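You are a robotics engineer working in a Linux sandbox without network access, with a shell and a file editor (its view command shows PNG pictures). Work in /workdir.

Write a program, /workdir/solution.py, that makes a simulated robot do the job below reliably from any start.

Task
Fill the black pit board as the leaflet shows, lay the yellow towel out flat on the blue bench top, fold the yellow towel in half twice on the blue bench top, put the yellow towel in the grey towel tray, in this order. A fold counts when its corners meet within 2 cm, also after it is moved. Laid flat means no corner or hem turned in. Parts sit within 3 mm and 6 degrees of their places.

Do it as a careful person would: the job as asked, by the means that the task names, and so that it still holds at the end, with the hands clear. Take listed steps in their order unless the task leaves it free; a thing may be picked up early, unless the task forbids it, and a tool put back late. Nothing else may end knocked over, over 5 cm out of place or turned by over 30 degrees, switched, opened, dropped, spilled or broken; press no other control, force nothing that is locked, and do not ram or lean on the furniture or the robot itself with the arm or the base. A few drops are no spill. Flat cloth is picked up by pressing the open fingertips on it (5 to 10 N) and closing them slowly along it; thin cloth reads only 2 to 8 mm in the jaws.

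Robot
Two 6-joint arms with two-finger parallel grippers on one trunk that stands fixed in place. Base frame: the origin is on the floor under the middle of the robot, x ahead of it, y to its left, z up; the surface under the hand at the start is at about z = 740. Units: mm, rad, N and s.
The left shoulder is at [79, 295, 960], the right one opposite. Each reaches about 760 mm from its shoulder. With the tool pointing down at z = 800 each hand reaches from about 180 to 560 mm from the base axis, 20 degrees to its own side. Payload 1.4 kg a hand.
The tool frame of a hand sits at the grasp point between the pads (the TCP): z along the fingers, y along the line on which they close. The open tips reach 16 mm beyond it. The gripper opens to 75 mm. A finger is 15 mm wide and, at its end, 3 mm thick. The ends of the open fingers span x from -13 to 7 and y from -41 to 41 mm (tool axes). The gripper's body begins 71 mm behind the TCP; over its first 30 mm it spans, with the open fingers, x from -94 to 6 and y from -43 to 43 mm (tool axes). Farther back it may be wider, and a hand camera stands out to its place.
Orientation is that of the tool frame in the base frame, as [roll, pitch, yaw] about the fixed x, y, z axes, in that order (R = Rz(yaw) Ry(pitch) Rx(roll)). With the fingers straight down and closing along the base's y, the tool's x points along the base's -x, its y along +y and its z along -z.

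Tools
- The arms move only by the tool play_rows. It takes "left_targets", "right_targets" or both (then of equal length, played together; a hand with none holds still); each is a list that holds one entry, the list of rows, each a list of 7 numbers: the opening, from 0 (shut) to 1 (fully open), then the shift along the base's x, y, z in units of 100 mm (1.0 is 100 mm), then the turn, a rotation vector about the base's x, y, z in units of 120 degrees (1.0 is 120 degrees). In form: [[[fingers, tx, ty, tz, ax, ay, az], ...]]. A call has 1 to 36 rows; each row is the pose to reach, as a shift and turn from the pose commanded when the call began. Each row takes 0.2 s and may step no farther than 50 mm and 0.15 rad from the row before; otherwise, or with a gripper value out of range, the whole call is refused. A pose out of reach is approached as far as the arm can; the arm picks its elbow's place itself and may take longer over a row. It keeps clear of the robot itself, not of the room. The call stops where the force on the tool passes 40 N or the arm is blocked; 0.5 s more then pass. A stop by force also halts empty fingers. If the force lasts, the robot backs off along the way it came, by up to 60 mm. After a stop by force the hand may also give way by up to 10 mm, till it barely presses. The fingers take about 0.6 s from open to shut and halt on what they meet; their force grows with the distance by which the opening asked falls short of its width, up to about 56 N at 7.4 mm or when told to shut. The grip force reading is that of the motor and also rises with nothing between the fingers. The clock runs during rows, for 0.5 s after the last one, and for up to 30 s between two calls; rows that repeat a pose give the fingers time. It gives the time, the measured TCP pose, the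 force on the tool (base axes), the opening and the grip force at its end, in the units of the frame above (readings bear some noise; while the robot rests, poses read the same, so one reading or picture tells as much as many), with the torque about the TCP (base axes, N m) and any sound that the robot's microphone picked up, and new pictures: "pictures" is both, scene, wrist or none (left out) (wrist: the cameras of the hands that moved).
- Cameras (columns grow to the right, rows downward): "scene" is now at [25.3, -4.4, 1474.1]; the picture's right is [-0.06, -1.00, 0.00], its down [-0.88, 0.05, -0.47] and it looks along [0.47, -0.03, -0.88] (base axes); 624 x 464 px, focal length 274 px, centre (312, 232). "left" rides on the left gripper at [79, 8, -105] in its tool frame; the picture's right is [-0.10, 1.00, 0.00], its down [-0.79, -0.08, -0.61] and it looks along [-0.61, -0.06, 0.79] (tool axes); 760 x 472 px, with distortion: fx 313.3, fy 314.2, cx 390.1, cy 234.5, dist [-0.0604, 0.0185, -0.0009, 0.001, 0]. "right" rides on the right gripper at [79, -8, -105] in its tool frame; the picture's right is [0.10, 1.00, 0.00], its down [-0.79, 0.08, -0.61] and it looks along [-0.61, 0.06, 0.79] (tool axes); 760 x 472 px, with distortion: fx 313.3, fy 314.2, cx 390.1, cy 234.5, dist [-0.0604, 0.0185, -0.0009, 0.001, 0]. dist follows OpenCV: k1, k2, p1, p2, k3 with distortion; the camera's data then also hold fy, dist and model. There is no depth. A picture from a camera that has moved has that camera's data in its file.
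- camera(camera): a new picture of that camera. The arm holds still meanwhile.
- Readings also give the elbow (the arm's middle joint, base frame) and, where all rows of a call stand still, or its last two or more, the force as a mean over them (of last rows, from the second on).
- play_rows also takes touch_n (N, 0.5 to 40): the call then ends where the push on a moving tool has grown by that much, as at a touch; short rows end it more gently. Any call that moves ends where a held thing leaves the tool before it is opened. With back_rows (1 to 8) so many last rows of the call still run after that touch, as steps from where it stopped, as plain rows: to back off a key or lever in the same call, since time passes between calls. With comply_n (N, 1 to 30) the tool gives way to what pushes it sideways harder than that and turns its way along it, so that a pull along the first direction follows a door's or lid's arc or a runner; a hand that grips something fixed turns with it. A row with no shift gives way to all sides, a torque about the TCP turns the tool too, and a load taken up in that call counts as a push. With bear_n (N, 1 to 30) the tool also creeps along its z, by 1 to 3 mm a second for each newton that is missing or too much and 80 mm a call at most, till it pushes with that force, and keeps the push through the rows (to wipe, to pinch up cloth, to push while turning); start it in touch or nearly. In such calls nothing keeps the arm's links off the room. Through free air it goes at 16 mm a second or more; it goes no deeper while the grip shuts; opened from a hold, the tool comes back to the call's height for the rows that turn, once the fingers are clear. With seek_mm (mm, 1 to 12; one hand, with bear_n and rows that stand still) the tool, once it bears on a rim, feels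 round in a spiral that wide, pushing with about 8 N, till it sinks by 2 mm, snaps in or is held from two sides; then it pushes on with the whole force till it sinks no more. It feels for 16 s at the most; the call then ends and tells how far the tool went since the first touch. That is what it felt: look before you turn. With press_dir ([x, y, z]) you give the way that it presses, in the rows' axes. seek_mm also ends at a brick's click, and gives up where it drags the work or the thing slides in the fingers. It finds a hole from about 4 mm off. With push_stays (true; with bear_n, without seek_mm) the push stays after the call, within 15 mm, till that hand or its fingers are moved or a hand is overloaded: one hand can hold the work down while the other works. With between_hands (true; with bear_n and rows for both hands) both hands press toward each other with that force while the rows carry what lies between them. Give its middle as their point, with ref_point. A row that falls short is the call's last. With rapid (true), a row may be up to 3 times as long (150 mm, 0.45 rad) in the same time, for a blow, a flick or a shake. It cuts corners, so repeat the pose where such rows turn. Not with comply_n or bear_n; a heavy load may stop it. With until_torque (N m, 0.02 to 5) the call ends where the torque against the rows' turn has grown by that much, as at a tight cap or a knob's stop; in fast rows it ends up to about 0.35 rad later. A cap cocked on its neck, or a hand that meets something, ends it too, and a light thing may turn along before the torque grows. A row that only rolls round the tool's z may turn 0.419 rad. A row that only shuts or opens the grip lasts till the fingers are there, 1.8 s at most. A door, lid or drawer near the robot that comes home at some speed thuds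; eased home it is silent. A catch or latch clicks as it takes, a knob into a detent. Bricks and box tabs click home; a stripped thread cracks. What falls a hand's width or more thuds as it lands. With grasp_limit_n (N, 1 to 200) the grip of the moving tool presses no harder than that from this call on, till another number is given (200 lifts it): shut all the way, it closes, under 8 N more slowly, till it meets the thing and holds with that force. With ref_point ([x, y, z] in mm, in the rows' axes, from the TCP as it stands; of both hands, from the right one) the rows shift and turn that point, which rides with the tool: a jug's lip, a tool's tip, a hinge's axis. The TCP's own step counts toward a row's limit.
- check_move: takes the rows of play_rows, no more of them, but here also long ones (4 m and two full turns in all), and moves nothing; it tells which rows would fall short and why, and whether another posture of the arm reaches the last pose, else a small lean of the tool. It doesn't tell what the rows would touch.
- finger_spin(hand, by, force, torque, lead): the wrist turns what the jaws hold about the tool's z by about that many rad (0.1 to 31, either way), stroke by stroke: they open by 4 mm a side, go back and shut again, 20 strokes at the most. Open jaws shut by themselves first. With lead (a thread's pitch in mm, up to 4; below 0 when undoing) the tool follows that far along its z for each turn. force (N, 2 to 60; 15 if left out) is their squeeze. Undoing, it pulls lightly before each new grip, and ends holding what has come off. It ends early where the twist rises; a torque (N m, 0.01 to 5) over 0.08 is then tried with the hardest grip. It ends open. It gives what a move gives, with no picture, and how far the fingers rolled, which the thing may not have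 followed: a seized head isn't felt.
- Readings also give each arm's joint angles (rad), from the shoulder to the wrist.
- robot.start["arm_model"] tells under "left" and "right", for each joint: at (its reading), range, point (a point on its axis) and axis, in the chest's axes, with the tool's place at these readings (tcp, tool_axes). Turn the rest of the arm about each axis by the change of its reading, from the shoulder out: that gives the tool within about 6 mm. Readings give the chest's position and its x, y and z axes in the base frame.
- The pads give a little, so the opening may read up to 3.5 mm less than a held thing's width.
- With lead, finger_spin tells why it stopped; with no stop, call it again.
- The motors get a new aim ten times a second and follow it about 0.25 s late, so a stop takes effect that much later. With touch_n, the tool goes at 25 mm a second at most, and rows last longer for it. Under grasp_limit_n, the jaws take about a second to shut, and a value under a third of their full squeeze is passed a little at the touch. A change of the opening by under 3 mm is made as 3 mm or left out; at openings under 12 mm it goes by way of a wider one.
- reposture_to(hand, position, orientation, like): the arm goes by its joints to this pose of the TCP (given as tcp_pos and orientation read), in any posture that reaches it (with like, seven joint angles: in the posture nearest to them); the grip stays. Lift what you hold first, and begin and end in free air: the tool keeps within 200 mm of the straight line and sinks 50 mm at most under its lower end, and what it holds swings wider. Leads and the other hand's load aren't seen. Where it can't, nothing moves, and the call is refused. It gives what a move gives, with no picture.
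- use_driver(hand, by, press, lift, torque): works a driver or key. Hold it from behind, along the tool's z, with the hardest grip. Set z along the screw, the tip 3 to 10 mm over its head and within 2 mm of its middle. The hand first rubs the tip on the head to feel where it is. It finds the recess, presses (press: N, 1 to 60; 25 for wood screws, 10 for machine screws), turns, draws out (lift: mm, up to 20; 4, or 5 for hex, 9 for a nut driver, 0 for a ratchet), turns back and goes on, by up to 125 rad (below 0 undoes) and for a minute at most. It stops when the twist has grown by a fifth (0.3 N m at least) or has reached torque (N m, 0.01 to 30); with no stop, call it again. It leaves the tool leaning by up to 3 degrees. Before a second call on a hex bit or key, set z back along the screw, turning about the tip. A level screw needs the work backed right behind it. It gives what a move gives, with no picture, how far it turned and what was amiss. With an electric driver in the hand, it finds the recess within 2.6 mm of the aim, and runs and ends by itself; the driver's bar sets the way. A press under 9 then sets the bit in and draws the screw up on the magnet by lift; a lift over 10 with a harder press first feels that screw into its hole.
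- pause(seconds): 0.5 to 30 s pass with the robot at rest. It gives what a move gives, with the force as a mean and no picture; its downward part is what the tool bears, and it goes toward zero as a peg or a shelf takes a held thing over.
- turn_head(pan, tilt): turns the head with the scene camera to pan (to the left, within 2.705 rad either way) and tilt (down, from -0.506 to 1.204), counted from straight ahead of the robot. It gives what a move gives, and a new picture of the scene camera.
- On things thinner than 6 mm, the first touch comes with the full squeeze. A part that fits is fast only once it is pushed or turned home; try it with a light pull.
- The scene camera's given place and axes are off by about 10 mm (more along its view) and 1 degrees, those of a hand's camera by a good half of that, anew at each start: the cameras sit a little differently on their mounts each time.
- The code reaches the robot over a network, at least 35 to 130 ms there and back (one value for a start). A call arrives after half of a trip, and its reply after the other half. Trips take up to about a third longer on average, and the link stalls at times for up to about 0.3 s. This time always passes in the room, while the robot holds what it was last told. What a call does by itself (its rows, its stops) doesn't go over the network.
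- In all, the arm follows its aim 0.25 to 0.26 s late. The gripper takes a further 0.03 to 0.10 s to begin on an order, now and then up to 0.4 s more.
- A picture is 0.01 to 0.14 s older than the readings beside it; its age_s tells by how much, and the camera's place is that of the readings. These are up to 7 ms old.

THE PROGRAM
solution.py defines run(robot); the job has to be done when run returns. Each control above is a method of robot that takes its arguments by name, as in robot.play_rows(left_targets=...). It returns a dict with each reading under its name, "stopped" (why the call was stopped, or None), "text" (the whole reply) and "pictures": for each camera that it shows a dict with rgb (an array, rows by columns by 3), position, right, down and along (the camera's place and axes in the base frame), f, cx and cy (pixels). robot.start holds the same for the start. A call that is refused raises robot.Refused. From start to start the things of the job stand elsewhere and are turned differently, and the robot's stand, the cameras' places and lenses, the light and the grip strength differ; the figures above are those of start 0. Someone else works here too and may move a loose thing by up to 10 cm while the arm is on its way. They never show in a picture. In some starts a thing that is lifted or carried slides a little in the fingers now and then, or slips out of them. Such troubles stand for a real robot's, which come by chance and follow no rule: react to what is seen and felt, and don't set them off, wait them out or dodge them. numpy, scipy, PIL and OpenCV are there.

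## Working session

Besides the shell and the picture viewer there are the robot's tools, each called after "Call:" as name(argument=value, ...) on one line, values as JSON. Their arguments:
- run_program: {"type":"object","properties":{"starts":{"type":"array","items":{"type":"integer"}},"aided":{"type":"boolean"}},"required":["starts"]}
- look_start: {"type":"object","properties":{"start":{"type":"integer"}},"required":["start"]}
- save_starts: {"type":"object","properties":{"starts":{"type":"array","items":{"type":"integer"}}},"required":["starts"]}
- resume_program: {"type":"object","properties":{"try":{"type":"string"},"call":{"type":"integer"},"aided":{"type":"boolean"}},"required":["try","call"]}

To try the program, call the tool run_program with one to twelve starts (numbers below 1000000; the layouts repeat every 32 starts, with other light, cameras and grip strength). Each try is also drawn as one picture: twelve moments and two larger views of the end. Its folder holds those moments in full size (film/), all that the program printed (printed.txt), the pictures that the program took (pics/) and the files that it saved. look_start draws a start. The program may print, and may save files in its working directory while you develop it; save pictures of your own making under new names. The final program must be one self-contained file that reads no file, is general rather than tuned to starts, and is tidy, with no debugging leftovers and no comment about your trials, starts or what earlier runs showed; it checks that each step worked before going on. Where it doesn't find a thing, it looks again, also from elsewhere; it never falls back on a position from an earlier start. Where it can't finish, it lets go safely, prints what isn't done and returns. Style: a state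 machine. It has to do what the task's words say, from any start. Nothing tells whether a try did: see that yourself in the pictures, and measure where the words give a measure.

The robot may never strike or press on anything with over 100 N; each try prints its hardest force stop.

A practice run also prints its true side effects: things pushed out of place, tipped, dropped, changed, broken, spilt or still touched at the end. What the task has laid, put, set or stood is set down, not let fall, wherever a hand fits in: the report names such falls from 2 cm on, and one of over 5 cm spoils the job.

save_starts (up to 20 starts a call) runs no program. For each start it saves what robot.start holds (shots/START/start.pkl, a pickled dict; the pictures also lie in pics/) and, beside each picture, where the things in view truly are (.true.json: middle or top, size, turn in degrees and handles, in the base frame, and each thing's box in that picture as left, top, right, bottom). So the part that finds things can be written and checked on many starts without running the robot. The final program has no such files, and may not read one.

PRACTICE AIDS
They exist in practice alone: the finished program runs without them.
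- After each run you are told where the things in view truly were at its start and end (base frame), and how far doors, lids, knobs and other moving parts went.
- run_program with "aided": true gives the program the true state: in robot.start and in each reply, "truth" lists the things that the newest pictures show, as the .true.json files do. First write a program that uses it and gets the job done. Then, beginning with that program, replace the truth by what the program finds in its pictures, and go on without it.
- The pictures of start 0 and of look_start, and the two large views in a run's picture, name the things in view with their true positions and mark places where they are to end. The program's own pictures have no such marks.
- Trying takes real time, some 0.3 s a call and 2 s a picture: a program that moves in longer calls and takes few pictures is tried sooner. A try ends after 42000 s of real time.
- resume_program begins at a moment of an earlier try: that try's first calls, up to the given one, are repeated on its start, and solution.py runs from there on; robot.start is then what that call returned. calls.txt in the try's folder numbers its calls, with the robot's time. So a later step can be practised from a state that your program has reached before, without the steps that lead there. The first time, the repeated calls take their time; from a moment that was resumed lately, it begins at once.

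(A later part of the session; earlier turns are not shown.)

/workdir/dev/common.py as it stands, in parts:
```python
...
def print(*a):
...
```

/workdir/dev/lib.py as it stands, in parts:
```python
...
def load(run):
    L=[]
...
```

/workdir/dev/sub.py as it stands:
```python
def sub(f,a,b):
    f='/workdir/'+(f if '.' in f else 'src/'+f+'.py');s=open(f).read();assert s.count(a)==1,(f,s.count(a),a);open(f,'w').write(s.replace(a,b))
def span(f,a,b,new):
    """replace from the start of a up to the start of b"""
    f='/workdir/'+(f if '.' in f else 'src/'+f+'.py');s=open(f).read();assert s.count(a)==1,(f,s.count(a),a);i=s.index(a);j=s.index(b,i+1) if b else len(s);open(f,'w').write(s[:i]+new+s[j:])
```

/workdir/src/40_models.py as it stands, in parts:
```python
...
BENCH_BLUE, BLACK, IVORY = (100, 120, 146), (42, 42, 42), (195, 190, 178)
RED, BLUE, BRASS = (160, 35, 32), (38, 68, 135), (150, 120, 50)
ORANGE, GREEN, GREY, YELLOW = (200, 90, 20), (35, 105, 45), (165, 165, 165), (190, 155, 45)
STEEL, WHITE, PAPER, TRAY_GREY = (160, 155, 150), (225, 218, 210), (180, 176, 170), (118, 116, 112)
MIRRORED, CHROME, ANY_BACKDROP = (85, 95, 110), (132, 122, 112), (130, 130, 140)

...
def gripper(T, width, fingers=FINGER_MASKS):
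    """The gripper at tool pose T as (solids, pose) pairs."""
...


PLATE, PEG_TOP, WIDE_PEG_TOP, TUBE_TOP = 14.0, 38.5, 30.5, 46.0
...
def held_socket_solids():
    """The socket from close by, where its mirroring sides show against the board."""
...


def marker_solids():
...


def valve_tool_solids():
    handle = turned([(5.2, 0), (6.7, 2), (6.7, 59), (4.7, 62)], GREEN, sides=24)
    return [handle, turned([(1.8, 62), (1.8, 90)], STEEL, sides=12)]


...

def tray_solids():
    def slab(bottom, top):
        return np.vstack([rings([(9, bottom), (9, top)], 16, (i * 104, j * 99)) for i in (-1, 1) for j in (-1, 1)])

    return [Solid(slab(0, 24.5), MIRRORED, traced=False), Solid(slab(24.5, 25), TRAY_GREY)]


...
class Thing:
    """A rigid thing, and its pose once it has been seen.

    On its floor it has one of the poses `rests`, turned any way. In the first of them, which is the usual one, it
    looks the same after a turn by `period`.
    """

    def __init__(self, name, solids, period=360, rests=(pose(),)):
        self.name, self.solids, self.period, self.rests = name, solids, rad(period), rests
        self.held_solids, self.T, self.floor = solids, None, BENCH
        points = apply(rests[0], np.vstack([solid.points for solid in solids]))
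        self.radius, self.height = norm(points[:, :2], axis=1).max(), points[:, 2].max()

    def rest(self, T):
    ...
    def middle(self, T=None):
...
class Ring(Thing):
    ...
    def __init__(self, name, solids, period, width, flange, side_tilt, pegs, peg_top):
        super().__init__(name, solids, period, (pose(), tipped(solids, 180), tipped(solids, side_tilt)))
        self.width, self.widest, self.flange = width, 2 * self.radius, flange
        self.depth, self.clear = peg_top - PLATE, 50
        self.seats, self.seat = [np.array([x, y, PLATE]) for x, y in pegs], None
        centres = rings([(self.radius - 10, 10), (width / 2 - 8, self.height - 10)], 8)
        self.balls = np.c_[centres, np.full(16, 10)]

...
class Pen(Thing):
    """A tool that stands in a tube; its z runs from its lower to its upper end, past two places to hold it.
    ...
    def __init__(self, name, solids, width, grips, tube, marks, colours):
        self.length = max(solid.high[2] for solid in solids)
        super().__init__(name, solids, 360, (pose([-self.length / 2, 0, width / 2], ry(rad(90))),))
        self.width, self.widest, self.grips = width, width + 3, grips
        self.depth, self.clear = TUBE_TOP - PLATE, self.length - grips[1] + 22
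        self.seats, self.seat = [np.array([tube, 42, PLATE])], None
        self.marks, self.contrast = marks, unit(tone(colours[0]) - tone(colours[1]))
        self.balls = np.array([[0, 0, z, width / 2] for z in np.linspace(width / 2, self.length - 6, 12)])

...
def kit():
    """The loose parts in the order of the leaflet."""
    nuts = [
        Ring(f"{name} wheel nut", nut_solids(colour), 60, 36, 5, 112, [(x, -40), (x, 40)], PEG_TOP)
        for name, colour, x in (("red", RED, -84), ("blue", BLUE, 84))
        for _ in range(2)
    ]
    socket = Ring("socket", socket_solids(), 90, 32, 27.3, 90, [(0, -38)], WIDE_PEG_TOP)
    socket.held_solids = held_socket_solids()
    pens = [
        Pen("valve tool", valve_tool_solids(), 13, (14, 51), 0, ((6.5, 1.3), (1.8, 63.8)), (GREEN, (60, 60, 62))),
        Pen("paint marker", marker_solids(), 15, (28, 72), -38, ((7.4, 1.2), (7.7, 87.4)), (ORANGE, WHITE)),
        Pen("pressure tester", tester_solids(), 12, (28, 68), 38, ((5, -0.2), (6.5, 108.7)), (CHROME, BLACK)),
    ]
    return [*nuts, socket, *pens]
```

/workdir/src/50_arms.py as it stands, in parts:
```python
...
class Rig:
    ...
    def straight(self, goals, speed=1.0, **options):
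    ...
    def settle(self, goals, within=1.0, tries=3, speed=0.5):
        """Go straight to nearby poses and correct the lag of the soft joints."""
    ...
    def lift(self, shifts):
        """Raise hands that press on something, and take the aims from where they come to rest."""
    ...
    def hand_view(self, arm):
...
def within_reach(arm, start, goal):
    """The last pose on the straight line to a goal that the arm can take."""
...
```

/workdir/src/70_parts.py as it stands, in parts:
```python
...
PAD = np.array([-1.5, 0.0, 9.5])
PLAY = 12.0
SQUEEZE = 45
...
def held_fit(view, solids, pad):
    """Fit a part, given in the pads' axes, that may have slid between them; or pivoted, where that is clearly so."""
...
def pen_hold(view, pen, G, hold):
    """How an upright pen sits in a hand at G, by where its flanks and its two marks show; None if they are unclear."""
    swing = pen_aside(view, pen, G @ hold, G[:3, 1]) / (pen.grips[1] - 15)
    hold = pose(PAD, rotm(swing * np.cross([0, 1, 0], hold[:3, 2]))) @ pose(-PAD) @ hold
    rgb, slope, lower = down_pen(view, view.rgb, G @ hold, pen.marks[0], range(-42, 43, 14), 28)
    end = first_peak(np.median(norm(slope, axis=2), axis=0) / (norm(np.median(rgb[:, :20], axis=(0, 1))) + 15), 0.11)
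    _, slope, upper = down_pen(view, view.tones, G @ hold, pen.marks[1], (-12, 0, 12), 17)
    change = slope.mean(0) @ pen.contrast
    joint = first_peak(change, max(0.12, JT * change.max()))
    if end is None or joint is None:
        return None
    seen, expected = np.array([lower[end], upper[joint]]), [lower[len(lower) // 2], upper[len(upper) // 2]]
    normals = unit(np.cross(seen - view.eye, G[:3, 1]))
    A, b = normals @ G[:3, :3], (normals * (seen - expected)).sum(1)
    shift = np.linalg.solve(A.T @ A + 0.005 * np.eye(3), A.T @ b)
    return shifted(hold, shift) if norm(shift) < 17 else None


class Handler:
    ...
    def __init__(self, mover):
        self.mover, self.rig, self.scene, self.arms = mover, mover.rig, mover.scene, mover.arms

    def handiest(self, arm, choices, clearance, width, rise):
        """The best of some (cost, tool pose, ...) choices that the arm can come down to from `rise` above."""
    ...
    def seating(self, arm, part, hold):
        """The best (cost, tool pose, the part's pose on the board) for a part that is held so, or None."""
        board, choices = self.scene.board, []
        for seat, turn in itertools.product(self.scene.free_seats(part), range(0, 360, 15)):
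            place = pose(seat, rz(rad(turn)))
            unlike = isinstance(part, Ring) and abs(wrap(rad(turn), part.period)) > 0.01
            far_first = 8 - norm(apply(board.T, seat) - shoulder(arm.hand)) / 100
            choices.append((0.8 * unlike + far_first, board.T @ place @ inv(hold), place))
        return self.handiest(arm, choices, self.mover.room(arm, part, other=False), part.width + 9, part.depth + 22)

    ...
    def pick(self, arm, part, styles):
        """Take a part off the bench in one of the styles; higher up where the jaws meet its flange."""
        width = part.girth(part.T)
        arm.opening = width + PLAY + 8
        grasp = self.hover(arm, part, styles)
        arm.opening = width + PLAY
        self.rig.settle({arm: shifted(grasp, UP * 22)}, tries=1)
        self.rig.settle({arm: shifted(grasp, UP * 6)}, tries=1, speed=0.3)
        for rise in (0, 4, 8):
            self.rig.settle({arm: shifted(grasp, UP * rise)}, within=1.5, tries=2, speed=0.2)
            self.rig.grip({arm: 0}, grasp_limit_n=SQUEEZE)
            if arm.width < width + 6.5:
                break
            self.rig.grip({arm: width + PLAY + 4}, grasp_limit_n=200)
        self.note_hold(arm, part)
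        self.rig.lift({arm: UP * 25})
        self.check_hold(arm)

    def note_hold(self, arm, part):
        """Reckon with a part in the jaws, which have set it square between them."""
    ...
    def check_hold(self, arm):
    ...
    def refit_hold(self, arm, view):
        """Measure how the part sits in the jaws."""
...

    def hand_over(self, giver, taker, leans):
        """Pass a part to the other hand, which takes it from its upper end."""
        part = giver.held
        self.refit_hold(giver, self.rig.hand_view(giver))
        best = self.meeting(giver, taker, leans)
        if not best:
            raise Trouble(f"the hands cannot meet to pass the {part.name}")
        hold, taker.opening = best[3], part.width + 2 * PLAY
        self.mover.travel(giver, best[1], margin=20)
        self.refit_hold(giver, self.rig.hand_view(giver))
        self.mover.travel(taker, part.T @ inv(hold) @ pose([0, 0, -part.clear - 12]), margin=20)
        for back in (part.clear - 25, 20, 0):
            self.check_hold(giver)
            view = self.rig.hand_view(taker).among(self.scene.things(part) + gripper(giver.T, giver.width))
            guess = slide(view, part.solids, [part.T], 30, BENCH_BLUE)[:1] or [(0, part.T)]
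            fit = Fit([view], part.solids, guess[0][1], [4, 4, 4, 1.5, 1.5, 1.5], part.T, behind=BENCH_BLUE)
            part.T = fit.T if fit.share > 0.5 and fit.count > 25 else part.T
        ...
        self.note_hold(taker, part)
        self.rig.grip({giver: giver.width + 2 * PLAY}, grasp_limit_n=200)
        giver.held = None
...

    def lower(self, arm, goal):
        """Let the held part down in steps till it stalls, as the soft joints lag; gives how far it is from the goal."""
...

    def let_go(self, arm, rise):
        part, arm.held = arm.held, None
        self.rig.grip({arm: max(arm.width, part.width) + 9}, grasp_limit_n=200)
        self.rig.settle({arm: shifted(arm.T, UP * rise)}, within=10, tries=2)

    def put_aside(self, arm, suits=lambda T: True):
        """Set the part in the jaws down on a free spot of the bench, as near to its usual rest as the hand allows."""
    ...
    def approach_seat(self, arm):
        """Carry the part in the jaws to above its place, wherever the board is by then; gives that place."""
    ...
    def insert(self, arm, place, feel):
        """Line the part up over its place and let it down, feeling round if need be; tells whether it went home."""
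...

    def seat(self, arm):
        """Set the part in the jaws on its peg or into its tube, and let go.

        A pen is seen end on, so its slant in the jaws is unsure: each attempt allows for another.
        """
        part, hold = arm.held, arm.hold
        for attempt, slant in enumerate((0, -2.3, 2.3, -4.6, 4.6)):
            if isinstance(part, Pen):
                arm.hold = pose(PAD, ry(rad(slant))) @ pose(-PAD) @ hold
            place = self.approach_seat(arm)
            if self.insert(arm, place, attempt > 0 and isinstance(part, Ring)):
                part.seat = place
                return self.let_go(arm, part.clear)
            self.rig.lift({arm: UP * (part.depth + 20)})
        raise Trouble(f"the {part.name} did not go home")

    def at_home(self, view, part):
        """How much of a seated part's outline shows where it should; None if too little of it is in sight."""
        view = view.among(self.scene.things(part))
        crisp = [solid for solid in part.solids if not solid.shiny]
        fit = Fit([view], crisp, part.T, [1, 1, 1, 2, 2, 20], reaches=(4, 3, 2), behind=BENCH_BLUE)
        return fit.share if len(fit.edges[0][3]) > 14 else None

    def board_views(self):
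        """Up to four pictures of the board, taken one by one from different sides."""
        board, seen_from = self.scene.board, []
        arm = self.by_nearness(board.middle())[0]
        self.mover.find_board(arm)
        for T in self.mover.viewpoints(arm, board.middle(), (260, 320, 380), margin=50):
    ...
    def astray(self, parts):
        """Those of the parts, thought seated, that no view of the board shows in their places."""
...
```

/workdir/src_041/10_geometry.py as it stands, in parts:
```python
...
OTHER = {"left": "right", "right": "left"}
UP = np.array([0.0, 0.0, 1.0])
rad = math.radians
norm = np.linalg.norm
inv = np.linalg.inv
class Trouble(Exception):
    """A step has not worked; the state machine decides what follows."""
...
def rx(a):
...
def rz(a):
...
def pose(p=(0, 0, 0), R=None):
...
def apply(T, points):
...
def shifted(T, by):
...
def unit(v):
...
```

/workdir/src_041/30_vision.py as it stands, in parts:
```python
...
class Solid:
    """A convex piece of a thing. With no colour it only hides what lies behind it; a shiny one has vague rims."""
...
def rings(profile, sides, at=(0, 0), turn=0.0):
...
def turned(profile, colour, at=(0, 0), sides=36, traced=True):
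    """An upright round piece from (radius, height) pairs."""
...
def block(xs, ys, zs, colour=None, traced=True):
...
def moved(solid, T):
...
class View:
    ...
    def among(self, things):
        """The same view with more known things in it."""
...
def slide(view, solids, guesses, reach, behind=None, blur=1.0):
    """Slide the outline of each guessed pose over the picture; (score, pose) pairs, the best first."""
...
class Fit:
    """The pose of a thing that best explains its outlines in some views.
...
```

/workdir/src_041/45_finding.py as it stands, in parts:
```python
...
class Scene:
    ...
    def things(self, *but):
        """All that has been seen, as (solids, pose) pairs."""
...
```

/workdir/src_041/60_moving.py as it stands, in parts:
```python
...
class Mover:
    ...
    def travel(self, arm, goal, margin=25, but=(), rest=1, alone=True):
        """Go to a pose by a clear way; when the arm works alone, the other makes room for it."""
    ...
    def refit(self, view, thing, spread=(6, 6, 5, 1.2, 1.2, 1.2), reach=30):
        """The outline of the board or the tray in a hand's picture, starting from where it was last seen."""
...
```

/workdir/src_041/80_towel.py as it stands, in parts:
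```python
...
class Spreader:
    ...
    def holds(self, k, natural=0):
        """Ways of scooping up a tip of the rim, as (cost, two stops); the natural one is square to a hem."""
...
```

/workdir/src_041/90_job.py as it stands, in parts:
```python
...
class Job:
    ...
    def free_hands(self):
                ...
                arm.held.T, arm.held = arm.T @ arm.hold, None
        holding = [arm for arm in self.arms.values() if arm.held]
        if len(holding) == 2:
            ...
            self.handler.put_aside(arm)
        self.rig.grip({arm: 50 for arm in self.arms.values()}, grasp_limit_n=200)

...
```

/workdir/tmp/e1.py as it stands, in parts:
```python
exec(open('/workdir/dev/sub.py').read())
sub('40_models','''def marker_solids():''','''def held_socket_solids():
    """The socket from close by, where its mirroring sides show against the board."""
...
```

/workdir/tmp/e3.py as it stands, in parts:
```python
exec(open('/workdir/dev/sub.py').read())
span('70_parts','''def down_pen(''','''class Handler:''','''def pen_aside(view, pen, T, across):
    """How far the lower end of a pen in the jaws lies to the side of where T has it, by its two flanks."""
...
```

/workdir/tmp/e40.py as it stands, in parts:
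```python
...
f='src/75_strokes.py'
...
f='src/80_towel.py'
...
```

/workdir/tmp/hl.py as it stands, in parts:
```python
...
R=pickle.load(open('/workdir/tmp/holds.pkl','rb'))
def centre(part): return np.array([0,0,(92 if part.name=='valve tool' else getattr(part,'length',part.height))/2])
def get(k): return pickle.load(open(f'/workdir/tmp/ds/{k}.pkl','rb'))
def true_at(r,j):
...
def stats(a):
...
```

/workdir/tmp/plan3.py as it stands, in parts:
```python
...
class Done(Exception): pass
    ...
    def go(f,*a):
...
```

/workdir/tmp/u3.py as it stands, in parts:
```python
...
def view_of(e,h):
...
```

View /workdir/tmp/a.png

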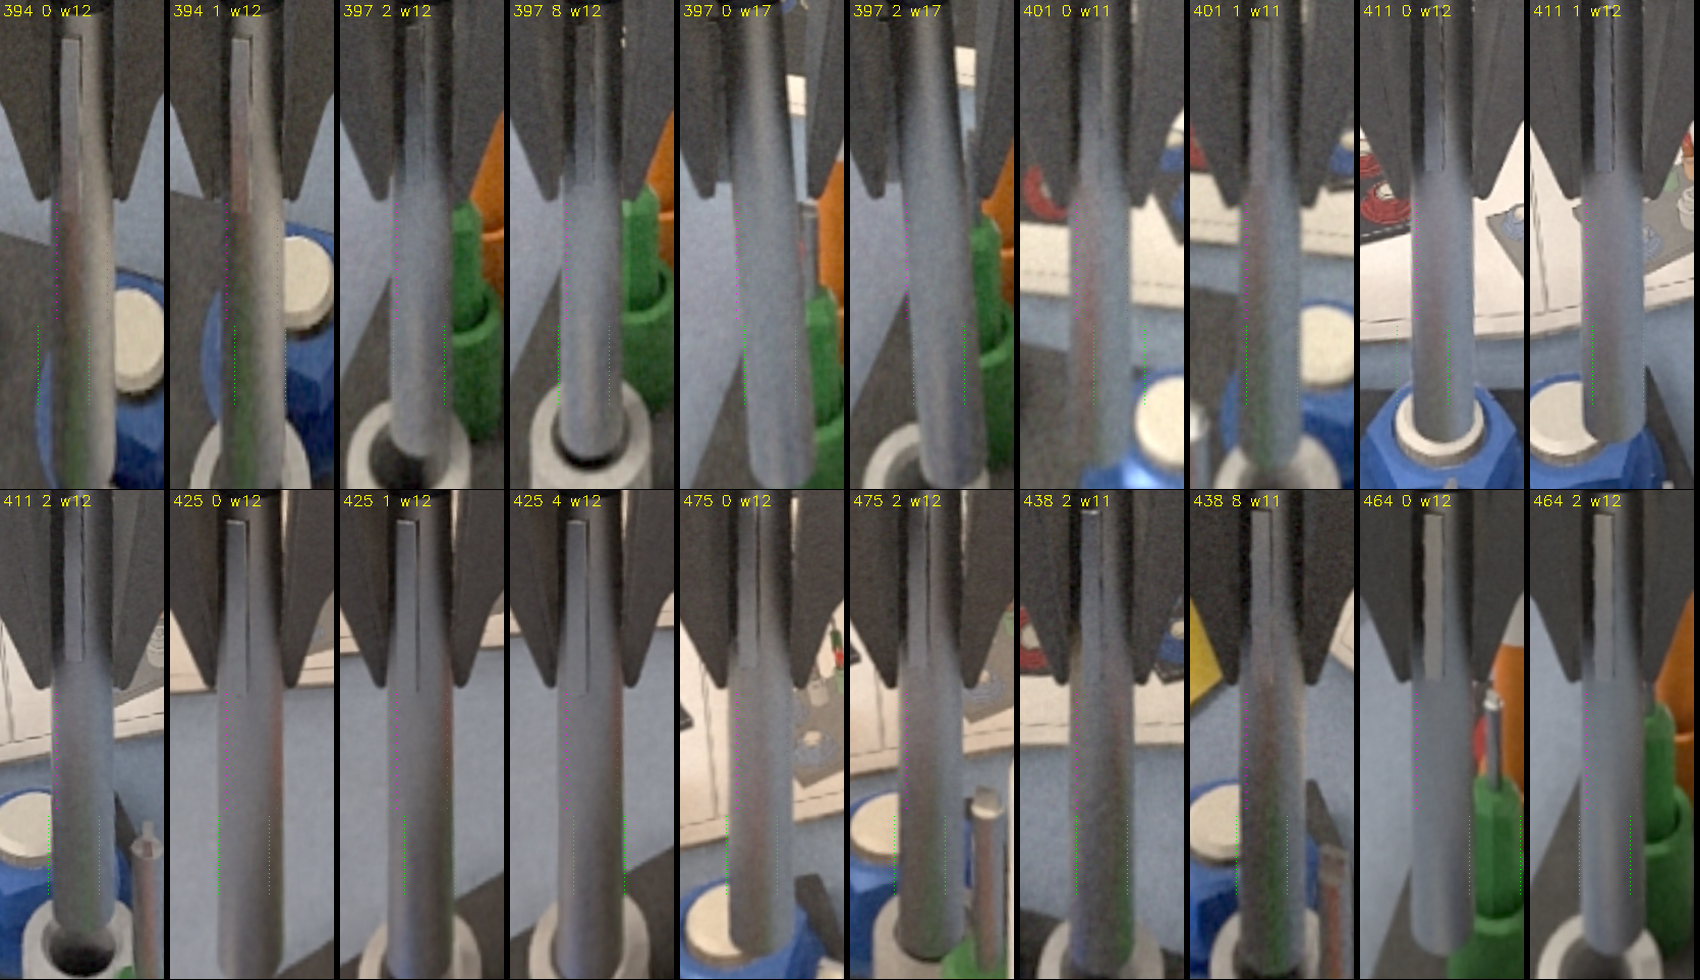

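```bash
cd /workdir; python - <<'E'
exec(open('/workdir/dev/sub.py').read())
sub('40_models','((5, -0.2), (6.5, 108.7))','((6, 1.0), (6.5, 108.7))')
sub('70_parts','JT * change','0.6 * change')
E
python tmp/v13.py "(.6,)"; cat > tmp/v15.py <<'E'
exec(open('/workdir/tmp/hl.py').read())
def tester(r,head,shiny=True,roll=11):
    h=turned(head,BLACK,sides=24);Rz=pose(R=rz(rad(roll)))
    return [Solid(rings([(r,1),(r,108.5)],24),CHROME,shiny=shiny),moved(Solid(block((-2,2),(4,8.5),(63,101)).points,CHROME,shiny=True),Rz),moved(turned([(4,7),(4,15)],BRASS,sides=12),Rz@pose([0,0,117],rx(rad(90)))),h]
H1=[(6.5,108.5),(8.6,114),(8.6,122),(6.3,128)];H0=[(6.5,107.7),(8.6,114),(8.6,121),(5,126.5),(2,128)]
M={'pressure tester':{'old':KIT['pressure tester'].solids,'r4.9H1':tester(4.9,H1),'r6H1':tester(6,H1),'r6H0':tester(6,H0),'r6H1crisp':tester(6,H1,False)},
 'valve tool':{'old':KIT['valve tool'].solids,'dark':[turned([(5.2,0),(6.7,2),(6.7,60),(4.2,63.5)],GREEN,sides=24),turned([(1.9,63.5),(1.9,92)],(70,72,76),sides=12)],'nostem':[turned([(5.2,0),(6.7,2),(6.7,60),(4.2,63.5)],GREEN,sides=24),turned([(1.9,63.5),(1.9,92)],None,sides=12)]},
 'paint marker':{'old':KIT['paint marker'].solids}}
def est(solids,views,P0,spread):
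    T=P0
    for k,v in enumerate(views):
        g=slide(v,solids,[T],30,BENCH_BLUE)[:1]
        fits=[Fit([v],solids,S,spread,P0,behind=BENCH_BLUE) for S in [T]+[pose(a[:3,3],T[:3,:3]) for _,a in g]];f=max(fits,key=lambda f:f.count)
        T=f.T if f.share>.45 and f.count>25 else T
    return T
def one(k):
    r=R[k];D=get(k);h=r['hand'];g=OTHER[h];part=KIT[D['name']];L=D['L']
    cams=[n for n in range(D['pick'],D['over']) if h in L[n][2].get('pictures',{})];s=L[cams[0]][3][g];own=[n for n in range(D['pick'],cams[0]) if g in L[n][2].get('pictures',{})]
    grip=[n for n in range(cams[-1],D['over']) if L[n][1].get('grasp_limit_n')==SQUEEZE][0];Tg=L[grip][3][h]['T']
    views=[view_of(L[n],h).among(gripper(s['T'],s['width'])) for n in cams];true=true_at(r,0);up=r['out'][0]['up'];side=np.cross([0,1,0],up);out={}
    def err(P): e=apply(inv(Tg)@P,centre(part))-true;return e@side,e@up
    Hp=L[own[0]][3][g]['hold'];out['pick']=err(s['T']@Hp);out['oldgiver']=err(s['T']@s['hold']);out['online']=err(Tg@L[r['out'][0]['n']][3][h]['hold'])
    for nm,S in M[part.name].items():
        H=Hp
        for n in own:
            G=L[n][3][g]['T'];f=held_fit(view_of(L[n],g),[moved(x,pose(-PAD)@H) for x in S],G@pose(PAD))
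            if f.share>.5 and f.count>25: H=inv(G)@f.T@pose(-PAD)@H
        out[nm+' giver']=err(s['T']@H)
        for sp in(5,2.5): out['%s %s'%(nm,sp)]=err(est(S,views,s['T']@H,[sp,sp,sp,.7,.7,.7]))
    return k,out
if __name__=='__main__':
    ks=[k for k,r in R.items() if r['over'] and r['out'] and isinstance(KIT[r['name']],Pen)]
    with Pool(2) as p: O=dict(p.map(one,ks))
    pickle.dump(O,open('/workdir/tmp/v15.pkl','wb'))
    for name in M:
        rows=[o for k,o in O.items() if R[k]['name']==name]
        for v in rows[0]: print(name[:5],v.ljust(16),stats([o[v] for o in rows]))
E
time python tmp/v15.py
```

```text
0.6 paint n167 med [-0.3  0.3 -0.3] mad [1.5 0.9 0.5] p90 [2.3 1.7 0.9] max [8.5 2.8 1.6] none 29 bad 5
0.6 press n252 med [-0.6  0.1 -0. ] mad [1.7 1.  0.5] p90 [2.4 1.4 0.9] max [5.  4.3 3.9] none 18 bad 8
0.6 valve n221 med [-0.3  0.4 -0.3] mad [1.5 1.5 0.5] p90 [2.5 2.4 0.7] max [9.7 6.6 1.4] none 24 bad 6
press 397_395 [3.5 3.2 3.5 3.5 3.5 3.5 3.9 3.2 3.5 3.5 3.2 3.9 3.9 3.5] [3, 4, 4, 4, 4, 4] 5
press pick             n45 med [0.5 1.2] mad [3.  3.5] p90 [4.6 9.3] max [11.3 17. ]
press oldgiver         n45 med [1.  3.1] mad [2.9 4. ] p90 [5.4 8.6] max [11.8 14.3]
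press online           n45 med [-0.4  1.2] mad [3.  2.3] p90 [4.8 4.4] max [ 7.6 11.7]
press old giver        n45 med [1.  3.7] mad [2.9 3.7] p90 [ 5.4 10.4] max [11.7 14.3]
press old 5            n45 med [0.5 1.4] mad [3.1 3.6] p90 [5.4 6.1] max [11.7 10.3]
press old 2.5          n45 med [-0.   1.9] mad [2.9 3. ] p90 [6.1 5.9] max [11.7 10.4]
press r4.9H1 giver     n45 med [1.1 1.7] mad [3.  3.5] p90 [5.5 8.8] max [11.6 13.8]
press r4.9H1 5         n45 med [ 0.7 -0.3] mad [3.3 2.5] p90 [6.  5.2] max [10.4 11.9]
press r4.9H1 2.5       n45 med [0.5 0.2] mad [3.3 2.2] p90 [5.6 4.7] max [ 7.4 10. ]
press r6H1 giver       n45 med [1.  0.9] mad [3.  4.5] p90 [5.3 9.1] max [11.4 12.3]
press r6H1 5           n45 med [ 2.1 -0.6] mad [2.7 1.8] p90 [5.7 7.6] max [11.4 21.3]
press r6H1 2.5         n45 med [ 0.7 -0.2] mad [2.4 2. ] p90 [5.1 7.6] max [ 7.4 12.3]
press r6H0 giver       n45 med [0.9 1.1] mad [3.1 5.2] p90 [5.4 8.9] max [11.4 12. ]
press r6H0 5           n45 med [ 1.7 -0.3] mad [3.3 2.1] p90 [5.3 7.5] max [11.4 16.4]
press r6H0 2.5         n45 med [0.3 0.5] mad [2.8 2.5] p90 [5.1 8. ] max [11.4 12.7]
press r6H1crisp giver  n45 med [1.1 1.3] mad [3.1 4.5] p90 [5.3 9.3] max [11.7 17. ]
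press r6H1crisp 5      n45 med [ 1.1 -0.1] mad [2.4 2.2] p90 [5.  6.2] max [11.7  9.4]
press r6H1crisp 2.5    n45 med [0.4 0.2] mad [2.9 2.4] p90 [5.4 6.6] max [11.7 10. ]
valve pick             n43 med [0.8 4.1] mad [2.4 1.9] p90 [4.8 6.9] max [8.1 9. ]
valve oldgiver         n43 med [1.1 3.4] mad [2.5 2.3] p90 [5.2 6.3] max [8.5 7.9]
valve online           n43 med [0.4 3.2] mad [2.5 1.6] p90 [3.8 5.7] max [6.  7.9]
valve old giver        n43 med [1.1 3.5] mad [2.4 2.2] p90 [5.1 6. ] max [8.5 7.9]
valve old 5            n43 med [-0.4  2.5] mad [2.7 2.7] p90 [3.5 5.1] max [6.  6.3]
valve old 2.5          n43 med [0.  2.9] mad [2.7 2.3] p90 [3.6 5.3] max [7.7 7.9]
valve dark giver       n43 med [1.1 2.8] mad [2.6 1.9] p90 [4.9 5.4] max [8.2 8.1]
valve dark 5           n43 med [-0.8  2.3] mad [2.  1.1] p90 [3.6 3.9] max [5.9 4.9]
valve dark 2.5         n43 med [-1.2  2.1] mad [1.9 1.3] p90 [3.2 3.9] max [5.9 5. ]
valve nostem giver     n43 med [1.1 2.8] mad [2.5 2.6] p90 [5.1 5.2] max [8.3 8.5]
valve nostem 5         n43 med [0.  1.2] mad [2.1 1.9] p90 [2.9 4.8] max [5.2 5.2]
valve nostem 2.5       n43 med [0.2 2.5] mad [2.8 2.5] p90 [3.9 5. ] max [6.4 8.5]
paint pick             n44 med [-0.3  2. ] mad [2.7 3. ] p90 [4.9 6.2] max [ 8.6 15.5]
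paint oldgiver         n44 med [-0.2  3.5] mad [2.8 3.1] p90 [4.8 7.4] max [ 8.9 15. ]
paint online           n44 med [ 1.  -0.9] mad [1.7 1.2] p90 [3.1 3.5] max [ 8.9 15. ]
paint old giver        n44 med [-0.3  2.9] mad [2.8 3.5] p90 [4.7 7.1] max [ 8.9 12.1]
paint old 5            n44 med [ 0.6 -1.2] mad [0.9 1. ] p90 [1.9 2.3] max [3.  7.1]
paint old 2.5          n44 med [-0.2 -0.3] mad [1.5 1.2] p90 [2.2 2.8] max [3.3 7.1]
real	0m59.003s
user	1m52.205s
sys	0m1.172s
```

```bash
cd /workdir; cat > tmp/v16.py <<'E'
exec(open('/workdir/tmp/hl.py').read())
O=pickle.load(open('/workdir/tmp/v15.pkl','rb'));S=collections.defaultdict(dict)
for k,o in O.items():
    r=R[k];D=get(k);h=r['hand'];L=D['L'];cams=[n for n in range(D['pick'],D['over']) if h in L[n][2].get('pictures',{})];Tg=L[cams[-1]][3][h]['T'];up=r['out'][0]['up'];side=np.cross([0,1,0],up)
    S[k.rsplit('_',1)[0]].setdefault(r['name'][:5],(o,Tg[:3,:3]@side,Tg[:3,:3]@up,h))
a=[]
for s,d in S.items():
    if 'press' in d and 'paint' in d:
        (t,ts,tu,th),(m,ms,mu,mh)=d['press'],d['paint'];c=np.array(m['pick'])-m['old 5'];v=c[0]*ms+c[1]*mu
        a.append((t['pick'][0],t['pick'][0]-(v@ts)*(th==mh),t['r6H1 2.5'][0],ts@ms,th==mh))
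a=np.array(a,float);print(stats(a[:,:3]),np.sort(a[:,3]).round(1),a[:,4].mean())
E
python tmp/v16.py
```

```text
n43 med [0.4 0.9 0.4] mad [3.  1.4 2.7] p90 [4.7 2.7 5.3] max [11.3  4.8  7.4] [0.5 0.6 0.6 0.8 0.8 0.8 0.8 0.8 0.8 0.8 0.8 0.8 0.8 0.8 0.9 0.9 0.9 1.  1.  1.  1.  1.  1.  1.  1.  1.  1.  1.  1.  1.  1.  1.  1.  1.  1.  1.  1.  1.  1.  1.  1.  1.
 1. ] 1.0
```

```bash
cd /workdir; cat > tmp/v17.py <<'E'
exec(open('/workdir/tmp/v15.py').read().split('def one')[0])
SOL={'valve tool':M['valve tool']['nostem'],'paint marker':M['paint marker']['old'],'pressure tester':M['pressure tester']['r6H1']}
def one(run):
    disp=np.zeros(3);res=[]
    for k in sorted([k for k in ks if k.startswith(run)],key=lambda k:int(k.rsplit('_',1)[1])):
        r=R[k];D=get(k);h=r['hand'];g=OTHER[h];part=KIT[D['name']];L=D['L'];S=SOL[part.name]
        cams=[n for n in range(D['pick'],D['over']) if h in L[n][2].get('pictures',{})];s=L[cams[0]][3][g];own=[n for n in range(D['pick'],cams[0]) if g in L[n][2].get('pictures',{})]
        grip=[n for n in range(cams[-1],D['over']) if L[n][1].get('grasp_limit_n')==SQUEEZE][0];Tg=L[grip][3][h]['T']
        views=[view_of(L[n],h).among(gripper(s['T'],s['width'])) for n in cams];true=true_at(r,0);up=r['out'][0]['up'];side=np.cross([0,1,0],up);out={}
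        def err(P): e=apply(inv(Tg)@P,centre(part))-true;return e@side,e@up
        H=L[own[0]][3][g]['hold']
        for n in own:
            G=L[n][3][g]['T'];f=held_fit(view_of(L[n],g),[moved(x,pose(-PAD)@H) for x in S],G@pose(PAD))
            if f.share>.5 and f.count>25: H=inv(G)@f.T@pose(-PAD)@H
        P=shifted(s['T']@H,disp);out['prior']=err(P);Ts={}
        for sp in((5,5,5),(2.5,2.5,5),(1,1,5),(1,1,2),(.5,.5,3)): Ts[sp]=est(S,views,P,[*sp,.7,.7,.7]);out[str(sp)]=err(Ts[sp])
        if part.name!='pressure tester': disp=apply(Ts[5,5,5],centre(part))-apply(s['T']@H,centre(part))
        res.append((part.name,out))
    return res
ks=[k for k,r in R.items() if r['over'] and r['out'] and isinstance(KIT[r['name']],Pen)]
with Pool(2) as p: O=sum(p.map(one,sorted({k.rsplit('_',1)[0] for k in ks})),[])
for name in SOL:
    rows=[o for n,o in O if n==name]
    for v in rows[0]: print(name[:5],v.ljust(16),stats([o[v] for o in rows]))
E
time python tmp/v17.py
```

```text
valve prior            n43 med [1.1 2.8] mad [2.5 2.6] p90 [5.1 5.2] max [8.3 8.5]
valve (5, 5, 5)        n43 med [0.  1.2] mad [2.1 1.9] p90 [2.9 4.8] max [5.2 5.2]
valve (2.5, 2.5, 5)    n43 med [0.2 2. ] mad [2.7 2.1] p90 [4.1 4.9] max [7.5 5.9]
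valve (1, 1, 5)        n43 med [1.1 2.7] mad [2.5 2.7] p90 [5.1 5.2] max [8.6 8.5]
valve (1, 1, 2)        n43 med [1.1 2.7] mad [2.5 2.7] p90 [5.1 5.8] max [8.2 8.5]
valve (0.5, 0.5, 3)    n43 med [1.1 2.8] mad [2.5 2.6] p90 [5.1 5.2] max [8.3 8.5]
paint prior            n44 med [-0.8  0.5] mad [2.4 2.4] p90 [4.3 6.1] max [8.9 7. ]
paint (5, 5, 5)        n44 med [ 0.7 -1.2] mad [1.1 1. ] p90 [1.9 2.3] max [2.9 5.3]
paint (2.5, 2.5, 5)    n44 med [ 0.7 -0.9] mad [1.1 1.1] p90 [2.5 2.9] max [5.6 8.3]
paint (1, 1, 5)        n44 med [-0. -0.] mad [2.3 1.4] p90 [4.1 5.1] max [8.9 7.9]
paint (1, 1, 2)        n44 med [-0.1 -0.1] mad [2.1 1.7] p90 [3.5 4.7] max [8.9 6.2]
paint (0.5, 0.5, 3)    n44 med [-0.6  0.4] mad [2.5 1.8] p90 [4.2 5.5] max [8.9 6.8]
press prior            n45 med [ 1.5 -1.7] mad [1.4 4. ] p90 [3.2 6.8] max [5.1 7.9]
press (5, 5, 5)        n45 med [ 1.9 -1.7] mad [2.  1.2] p90 [5.4 4.6] max [9.1 7.1]
press (2.5, 2.5, 5)    n45 med [ 1.5 -1.5] mad [1.5 1.3] p90 [3.7 4.6] max [6.2 7.1]
press (1, 1, 5)        n45 med [ 1.5 -1.3] mad [1.5 1.6] p90 [3.6 4.5] max [5.1 7.6]
press (1, 1, 2)        n45 med [ 1.3 -1.2] mad [1.4 1.5] p90 [3.5 4.7] max [5.3 7.6]
press (0.5, 0.5, 3)    n45 med [ 1.5 -1.4] mad [1.4 2.1] p90 [3.6 4.7] max [5.1 7.6]
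real	0m38.252s
user	1m7.697s
sys	0m0.539s
```

```bash
cd /workdir; cat > tmp/e4.py <<'E'
exec(open('/workdir/dev/sub.py').read())
span('40_models','def valve_tool_solids','def tray_solids','''def valve_tool_solids(stem=STEEL):
    handle = turned([(5.2, 0), (6.7, 2), (6.7, 59.5), (4.4, 63)], GREEN, sides=24)
    return [handle, turned([(1.8, 63), (1.8, 91)], stem, sides=12)]


def tester_solids(radius=4.9):
    """On the bench its barrel mirrors the top, and looks thinner than it is."""
    head = turned([(6.5, 107.7), (8.6, 114), (8.6, 121), (5, 126.5), (2, 128)], BLACK, sides=24)
    barrel = Solid(rings([(radius, 0.5), (radius, 107.7)], 24), CHROME, shiny=True)
    clip = Solid(block((-2, 2), (4, 8.5), (63, 101)).points, CHROME, shiny=True)
    nipple = moved(turned([(4, 7), (4, 15)], BRASS, sides=12), pose([0, 0, 117], rx(rad(90))))
    return [barrel, clip, nipple, head]


''')
span('40_models','    socket.held_solids =',None,'''    valve_tool = Pen("valve tool", valve_tool_solids(), 13, (14, 51), 0, ((6.5, 1.3), (1.8, 63.8)), (GREEN, SLATE))
    marker = Pen("paint marker", marker_solids(), 15, (28, 72), -38, ((7.4, 1.2), (7.7, 87.4)), (ORANGE, WHITE))
    tester = Pen("pressure tester", tester_solids(), 12, (28, 68), 38, ((6, 1), (6.5, 108.7)), (CHROME, BLACK))
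    socket.held_solids = held_socket_solids()
    valve_tool.held_solids, tester.held_solids = valve_tool_solids(None), tester_solids(6)
    return [*nuts, socket, valve_tool, marker, tester]
''')
sub('40_models','MIRRORED, CHROME, ANY_BACKDROP = (85, 95, 110), (132, 122, 112), (130, 130, 140)','MIRRORED, CHROME, SLATE, ANY_BACKDROP = (85, 95, 110), (132, 122, 112), (60, 60, 62), (130, 130, 140)')
sub('40_models','''    looks the same after a turn by `period`.
''','''    looks the same after a turn by `period`. In a hand it is seen from closer by, as `held_solids`.
''')
sub('40_models','''        self.depth, self.clear = peg_top - PLATE, 50
''','''        self.loose = self.widest + 6 if self.widest < width + 14 else width + 9  # an opening that cannot wedge it
        self.depth, self.clear = peg_top - PLATE, 50
''')
sub('40_models','self.width, self.widest, self.grips = width, width + 3, grips','self.width, self.widest, self.loose, self.grips = width, width + 3, width + 9, grips')
sub('70_parts','other=False), part.width + 9, part.depth + 22)','other=False), part.loose, part.depth + 22)')
sub('70_parts','{arm: max(arm.width, part.width) + 9}','{arm: max(arm.width + 9, part.loose)}')
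sub('70_parts','''mover.scene, mover.arms
''','''mover.scene, mover.arms
        self.disparity = {arm: np.zeros(3) for arm in self.arms.values()}  # how far off the other hand sees its load
''')
span('70_parts','''        self.rig.settle({arm: shifted(grasp, UP * 22)}, tries=1)''','''        for rise in (0, 4, 8):''','''        for rise, speed in ((22, 0.5), (6, 0.3)):
            self.rig.settle({arm: shifted(grasp, UP * rise)}, tries=1, speed=speed)
            if arm.force[2] > 15:
                self.rig.lift({arm: UP * 40})
                raise Trouble(f"the fingers met something on their way down to the {part.name}")
''')
span('70_parts','''        hold, taker.opening = best[3]''','''        self.rig.grip({giver: giver.width + 2 * PLAY}''','''        self.mover.travel(giver, best[1], margin=20)
        self.refit_hold(giver, self.rig.hand_view(giver))
        self.reach_for(taker, giver, best[3])
        self.rig.grip({taker: 0}, grasp_limit_n=SQUEEZE)
        self.note_hold(taker, part)
''')
sub('70_parts','''    def hand_over(self''','''    def reach_for(self, taker, giver, hold):
        """Bring the open jaws round the part in the other hand. A shiny one is taken on trust more than by sight."""
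        part, taker.opening = giver.held, giver.held.width + 2 * PLAY
        shiny = any(solid.shiny for solid in part.solids)
        spread = [1.5, 1.5, 4, 0.7, 0.7, 0.7] if shiny else [5, 5, 5, 0.7, 0.7, 0.7]
        T = prior = shifted(part.T, self.disparity[giver])
        self.mover.travel(taker, T @ inv(hold) @ pose([0, 0, -part.clear - 12]), margin=20)
        for back in (part.clear - 25, 20, 0):
            self.check_hold(giver)
            view = self.rig.hand_view(taker).among(self.scene.things(part) + gripper(giver.T, giver.width))
            starts = [T] + [pose(S[:3, 3], T[:3, :3]) for _, S in slide(view, part.held_solids, [T], 30, BENCH_BLUE)]
            fits = [Fit([view], part.held_solids, start, spread, prior, behind=BENCH_BLUE) for start in starts]
            fit = max(fits, key=lambda fit: fit.count)
            T = fit.T if fit.share > 0.45 and fit.count > 25 else T
            self.rig.settle({taker: T @ inv(hold) @ pose([0, 0, -back])}, 1.5, 1 if back else 2, 0.3)
        if not shiny:
            self.disparity[giver] = np.clip(part.middle(T) - part.middle(), -10, 10)
        part.T = T

    def hand_over(self''')
span('70_parts','''    def seat(self, arm):''','''    def at_home(''','''    def seat(self, arm):
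        """Set the part in the jaws on its peg or into its tube, and let go.

        How far off the camera it is, is least sure, so later attempts aim a little nearer and farther.
        """
        part = arm.held
        for attempt, farther in enumerate((0, 0, -2.5, 2.5, -5, 5)):
            place = self.approach_seat(arm)
            ahead = unit(np.cross(arm.T[:3, 1], UP)) @ self.scene.board.T[:3, :3]
            if self.insert(arm, shifted(place, ahead * farther), attempt > 0 and isinstance(part, Ring)):
                part.seat = place
                self.let_go(arm, part.clear)
                return self.check_seat(arm, part)
            self.rig.lift({arm: UP * (part.depth + 20)})
        raise Trouble(f"the {part.name} did not go home")

    def check_seat(self, arm, part):
        """See that a part which was just let go has stayed in its place."""
        view, board = self.rig.hand_view(arm), self.scene.board
        fit = self.mover.refit(view, board, reach=0)
        if fit:
            board.T = fit.T
        share = self.at_home(view, part)
        if share is not None and share < 0.33 and self.astray([part]):
            part.seat = None
            raise Trouble(f"the {part.name} has not stayed in its place")

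''')
span('90_job','''        holding = [arm for arm in self.arms.values() if arm.held]''','''        self.rig.grip({arm: 50''','''        holder = next((arm for arm in self.arms.values() if arm.held), None)
        if holder:
            self.handler.leave_to(holder)
            self.handler.put_aside(holder)
''')
sub('70_parts','''    def lower(self''','''    def leave_to(self, holder):
        """Open the other hand and draw it back, where it is at the part that this one holds."""
        other = self.mover.other(holder)
        holder.held.T, other.held = holder.T @ holder.hold, None
        if norm(other.T[:3, 3] - holder.T[:3, 3]) < 150:
            self.rig.grip({other: max(other.opening, other.width + 2 * PLAY)}, grasp_limit_n=200)
            self.rig.straight({other: within_reach(other, other.T, other.T @ pose([0, 0, -holder.held.clear]))}, 0.5)

    def lower(self''')
E
python tmp/e4.py; grep -n "def things" -A22 src/45_finding.py; grep -n "def free_hands" -A16 src/90_job.py; cat tmp/plan4.py | head -30
```

```text
147:    def things(self, *but):
148-        """All that has been seen, as (solids, pose) pairs."""
149-        for part in self.seated():
150-            part.T = self.board.T @ part.seat
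151-        known = [self.board, self.tray, self.leaflet, self.heap, *self.parts]
152-        return [(DECK, pose())] + [(t.solids, t.T) for t in known if t and t.T is not None and t not in but]
153-
154-    def obstacles(self, *but):
155-        walls = [] if self.bench.T is None else [(WALLS, self.bench.T)]
156-        things = [(TRAY_WALLS if solids is self.tray.solids else solids, T) for solids, T in self.things(*but)]
157-        return things + [(PLATFORM + HEAD_POLE, pose())] + walls
158-
159-    def covers(self, part):
160-        """Whether the towel lies on a part."""
161-        return self.towel and any(self.towel.depth(ball) > 4 - ball[3] for ball in placed(part.T, part.balls))
162-
163-    def note_tray(self, T):
164-        """Take note of the tray's pose. Its home goes along with it, unless it was the robot that moved it."""
165-        if not self.tray_touched:
166-            self.tray_home = T[:3, 3] + (0 if self.tray_home is None else self.way_home())
167-        self.tray.T, self.tray_touched = T, False
168-
169-    def way_home(self):
211:    def free_hands(self):
212-        self.stroker.set_down()
213-        for arm in self.arms.values():
214-            if arm.held and arm.width < arm.held.width - 5:
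215-                arm.held.T, arm.held = arm.T @ arm.hold, None
216-        holder = next((arm for arm in self.arms.values() if arm.held), None)
217-        if holder:
218-            self.handler.leave_to(holder)
219-            self.handler.put_aside(holder)
220-        self.rig.grip({arm: 50 for arm in self.arms.values()}, grasp_limit_n=200)
221-
222-    def give_up(self):
223-        """Let go safely and tell what is left."""
224-        for step in (self.free_hands, self.mover.park):
225-            try:
226-                step()
227-            except MISHAPS as mishap:
exec(open('/workdir/tmp/plan3.py').read().split("if __name__=='__main__':\n  for n in map(int,sys.argv[1:]):")[0])
for n in map(int,sys.argv[1:]):
    p,t,pk,T=max([h for k,h in H.items() if k%32==n],key=lambda h:h[2])
    M=full(n);K=Stroker(M);F=Folder(K);P=Spreader(F);S=M.scene;t0=time.time();S.find_towel(View(p,T));S.note_tray(S.tray.T);home=S.tray.T
    tr=(*S.tray.spot()[0][:2].astype(int).tolist(),round(math.degrees(wrap(S.tray.spot()[1],math.pi/2))))
    try: place,shift=P.make_room()
    except Trouble as e: print(n,tr,e,'%.0fs'%(time.time()-t0),flush=True);continue
    S.tray.T=shifted(S.tray.T,shift);t1=time.time();q=square(place.middle,place.turn);setpatch(S,flat(q));c,strip=F.scheme(q);sb=strip[:2,:2].mean(0).astype(int);m=(strip+strip[[1,0,3,2]])/2;stack=np.array([strip[0],m[1],m[2],strip[3]]);f2=brief(F.second_fold(strip));S.tray.T=home
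    print(n,tr,'%.0fs'%(t1-t0),place.middle[:2].astype(int),round(math.degrees(place.turn)),shift[:2].astype(int) if shift.any() else '',sb,'|2',f2,"|3",brief(F.stowing(stack)),(home[:2,3]-stack.mean(0)[:2]).astype(int),flush=True)
```

```bash
cd /workdir; sed -n 1,30p tmp/plan3.py | cut -c1-260; cat dev/mock.py | cut -c1-240 | head -70
```

```text
exec(open('/workdir/tmp/plan.py').read().split("if __name__")[0])
class Done(Exception): pass
def flat(q):
    r=np.vstack([q[k]+np.outer(np.linspace(0,1,150,endpoint=False),q[(k+1)%4]-q[k]) for k in range(4)]);return Patch(r)
def setpatch(S,P):
    o=Patch.seen;Patch.seen=staticmethod(lambda *a:P);S.find_towel(None);Patch.seen=staticmethod(o)
if __name__=='__main__':
  for n in map(int,sys.argv[1:]):
    p,t,pk,T=max([h for k,h in H.items() if k%32==n],key=lambda h:h[2])
    M=full(n);K=Stroker(M);F=Folder(K);P=Spreader(F);S=M.scene;t0=time.time();S.find_towel(View(p,T))
    try: place,shift=P.make_room()
    except Trouble as e: print(n,e);continue
    S.tray.T=shifted(S.tray.T,shift);got=[];t1=time.time()
    def pinch(route,m): got.append(route);raise Done
    K.pinch=pinch
    def go(f,*a):
        got.clear()
        try: f(*a)
        except Done: return brief(got[0])
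    a=pk and go(P.spread,place,USUAL_FACING);t2=time.time();d=pk and not a and go(P.draw_near,place)
    q=square(place.middle,place.turn);setpatch(S,flat(q));b=go(P.spread,place,USUAL_FACING);far=go(P.spread,place,0.);c,sb,way=F.scheme(q)
    print(n,'%.0f+%.0fs'%(t1-t0,t2-t1),place.middle[:2].astype(int),round(math.degrees(place.turn)),shift[:2].astype(int) if shift.any() else '','H',a,d or '','|F',b and b.split()[0],'far',far and far.split()[0],'|',sb,way,brief(F.first_fold(q[:2],strip_of(q,s
"""mock.py START [events]: runs solution.py on a kinematic stand-in (no cloth, no physics) in tmp/mock_startN"""
import sys,os,runpy,types
START_=int(sys.argv[1]);EV=sys.argv[2:]
exec(open('/workdir/dev/fake.py').read())
class Refused(Exception): pass
class Mock:
    Refused=Refused
    def __init__(s,n):
        s.M=world(n%32);s.S=s.M.scene;s.start=s.M.rig.robot.start;s.t=0;s.arms={h:Arm(h,s.start) for h in SIDE};s.hold={};s.n=0
        s.S.heap.solids[0].tone=tone(YELLOW);s.head=s.start['pictures']['scene'];s.picks=0
        s.S.tray.solids=[block((-113,113),(-108,108),(0,25),TRAY_GREY)]
    def reply(s,stopped=None,pictures={}):
        r=dict(stopped=stopped,text='',time=s.t,pictures=pictures)
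        for h,a in s.arms.items():
            r.update({h+'_tcp_pos':a.read[:3,3].tolist(),h+'_orientation':Rotation.from_matrix(a.read[:3,:3]).as_euler('xyz').tolist(),h+'_gripper_width':a.width,h+'_ft_force':[0,0,0]})
        return r
    def turn_head(s,pan,tilt):
        R=rz(pan)@ry(tilt);s.head=dict(s.head,position=[25,0,1474],right=-R[:,1],down=-R[:,2],along=R[:,0]);return s.camera('scene')
    def camera(s,camera):
        pic=dict(s.head if camera=='scene' else s.start['pictures'][camera]);T=given(pic) if camera=='scene' else s.arms[camera].T@CAMERA_MOUNT[camera]
        v=View(pic,T);y,x=np.mgrid[0:v.size[1],0:v.size[0]];th=s.S.things()[1:]+[(BENCH_TOP,s.S.bench.T),([block((-70,160),(-430,430),(800,870),BLACK)],pose())]
        for a in s.arms.values(): th+=gripper(a.T,a.width,FINGERS)
        d,w,t=first_hit(th,v.eye,v.rays(np.dstack([x,y])).reshape(-1,3));t[np.isnan(t[:,0])]=tone(BLACK);t[np.isinf(d)]=tone((170,165,160))
        g=t[:,0]/.6-(t[:,1]+t[:,2])/3;rgb=(np.exp(np.c_[g+t[:,1],g,g+t[:,2]])-10).reshape(x.shape+(3,))
        pic['rgb']=cv2.GaussianBlur(rgb,(0,0),.7).clip(0,255).astype(np.uint8);s.n+=1;cv2.imwrite('%03d_%s.png'%(s.n,camera),pic['rgb'][...,::-1]);return s.reply(pictures={camera:pic})
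    def play_rows(s,pictures='none',**k):
        stopped=None
        for h,a in s.arms.items():
            rows=np.array(k.get(h+'_targets',[[]])[0])
            if not len(rows): continue
            st=np.diff(np.vstack([np.r_[rows[0,0],np.zeros(6)],rows]),axis=0)
            if len(rows)>36 or norm(st[:,1:4],axis=1).max()>.5 or max(norm(rotvec(rotm(q[4:]*rad(120))@rotm(p[4:]*rad(120)).T)) for p,q in zip(np.vstack([np.zeros(7),rows]),rows))>.15: raise Refused('step too long')
            w=rows[-1];a.read=pose(a.read[:3,3]+100*w[1:4],rotm(w[4:]*rad(120))@a.read[:3,:3]);s.t+=.2*len(rows)/len([q for q in k if 'targets' in q])
            if 'bear_n' in k: a.read=a.reading_at(shifted(a.T,UP*max(-40,BENCH+3-apply(a.T,[0,0,16])[2])))
            want=w[0]*75
            if h in s.hold:
                p,H=s.hold[h];p.T=a.T@H
                drop='drop%d'%s.picks in EV and norm(w[1:4])>.6
                if drop: EV.remove('drop%d'%s.picks);stopped='the held thing left the tool';a.width=0
                if want>p.width or drop:
                    del s.hold[h]
                    for q in p.seats:
                        l=apply(inv(s.S.board.T),p.T[:3,3])-q
                        if norm(l[:2])<2.5 and l[2]<45: p.T=shifted(p.T,-UP*l[2])
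                    if not any(q is p for q,_ in s.hold.values()) and (drop or min(norm(apply(s.S.board.T,q)-p.T[:3,3]) for q in p.seats)>4): (setattr(p,'floor',BENCH+PLATE*bool((abs(apply(inv(s.S.board.T),p.middle())[:2])<[118,74]).all()))
                else: continue
            elif want<10:
                for p in s.S.parts:
                    l=apply(inv(p.T)@a.T,PAD)
                    if norm(l[:2])<12 and 0<l[2]<max(q.high[2] for q in p.solids) and a.width>p.width: s.hold[h]=p,inv(a.T)@p.T;want=p.width-1;s.picks+=1
            a.width=want
            for e in list(EV):
                if e.startswith('move'):
                    p=(s.S.parts+[s.S.board])[int(e[4:])]
                    if norm(a.T[:3,3]-p.middle())<130: p.T=shifted(p.T,[-50,70,0]);EV.remove(e)
        s.t+=.7;return s.reply(stopped)
d=f'/workdir/tmp/mock_start{START_}';os.system(f'rm -rf {d};mkdir -p {d}');m=Mock(START_);os.chdir(d)
runpy.run_path('/workdir/solution.py')['run'](m)
print('sim time',round(m.t),'pictures',m.n,[round(min(norm(apply(m.S.board.T,q)-p.T[:3,3]) for q in p.seats),1) for p in m.S.parts])
```

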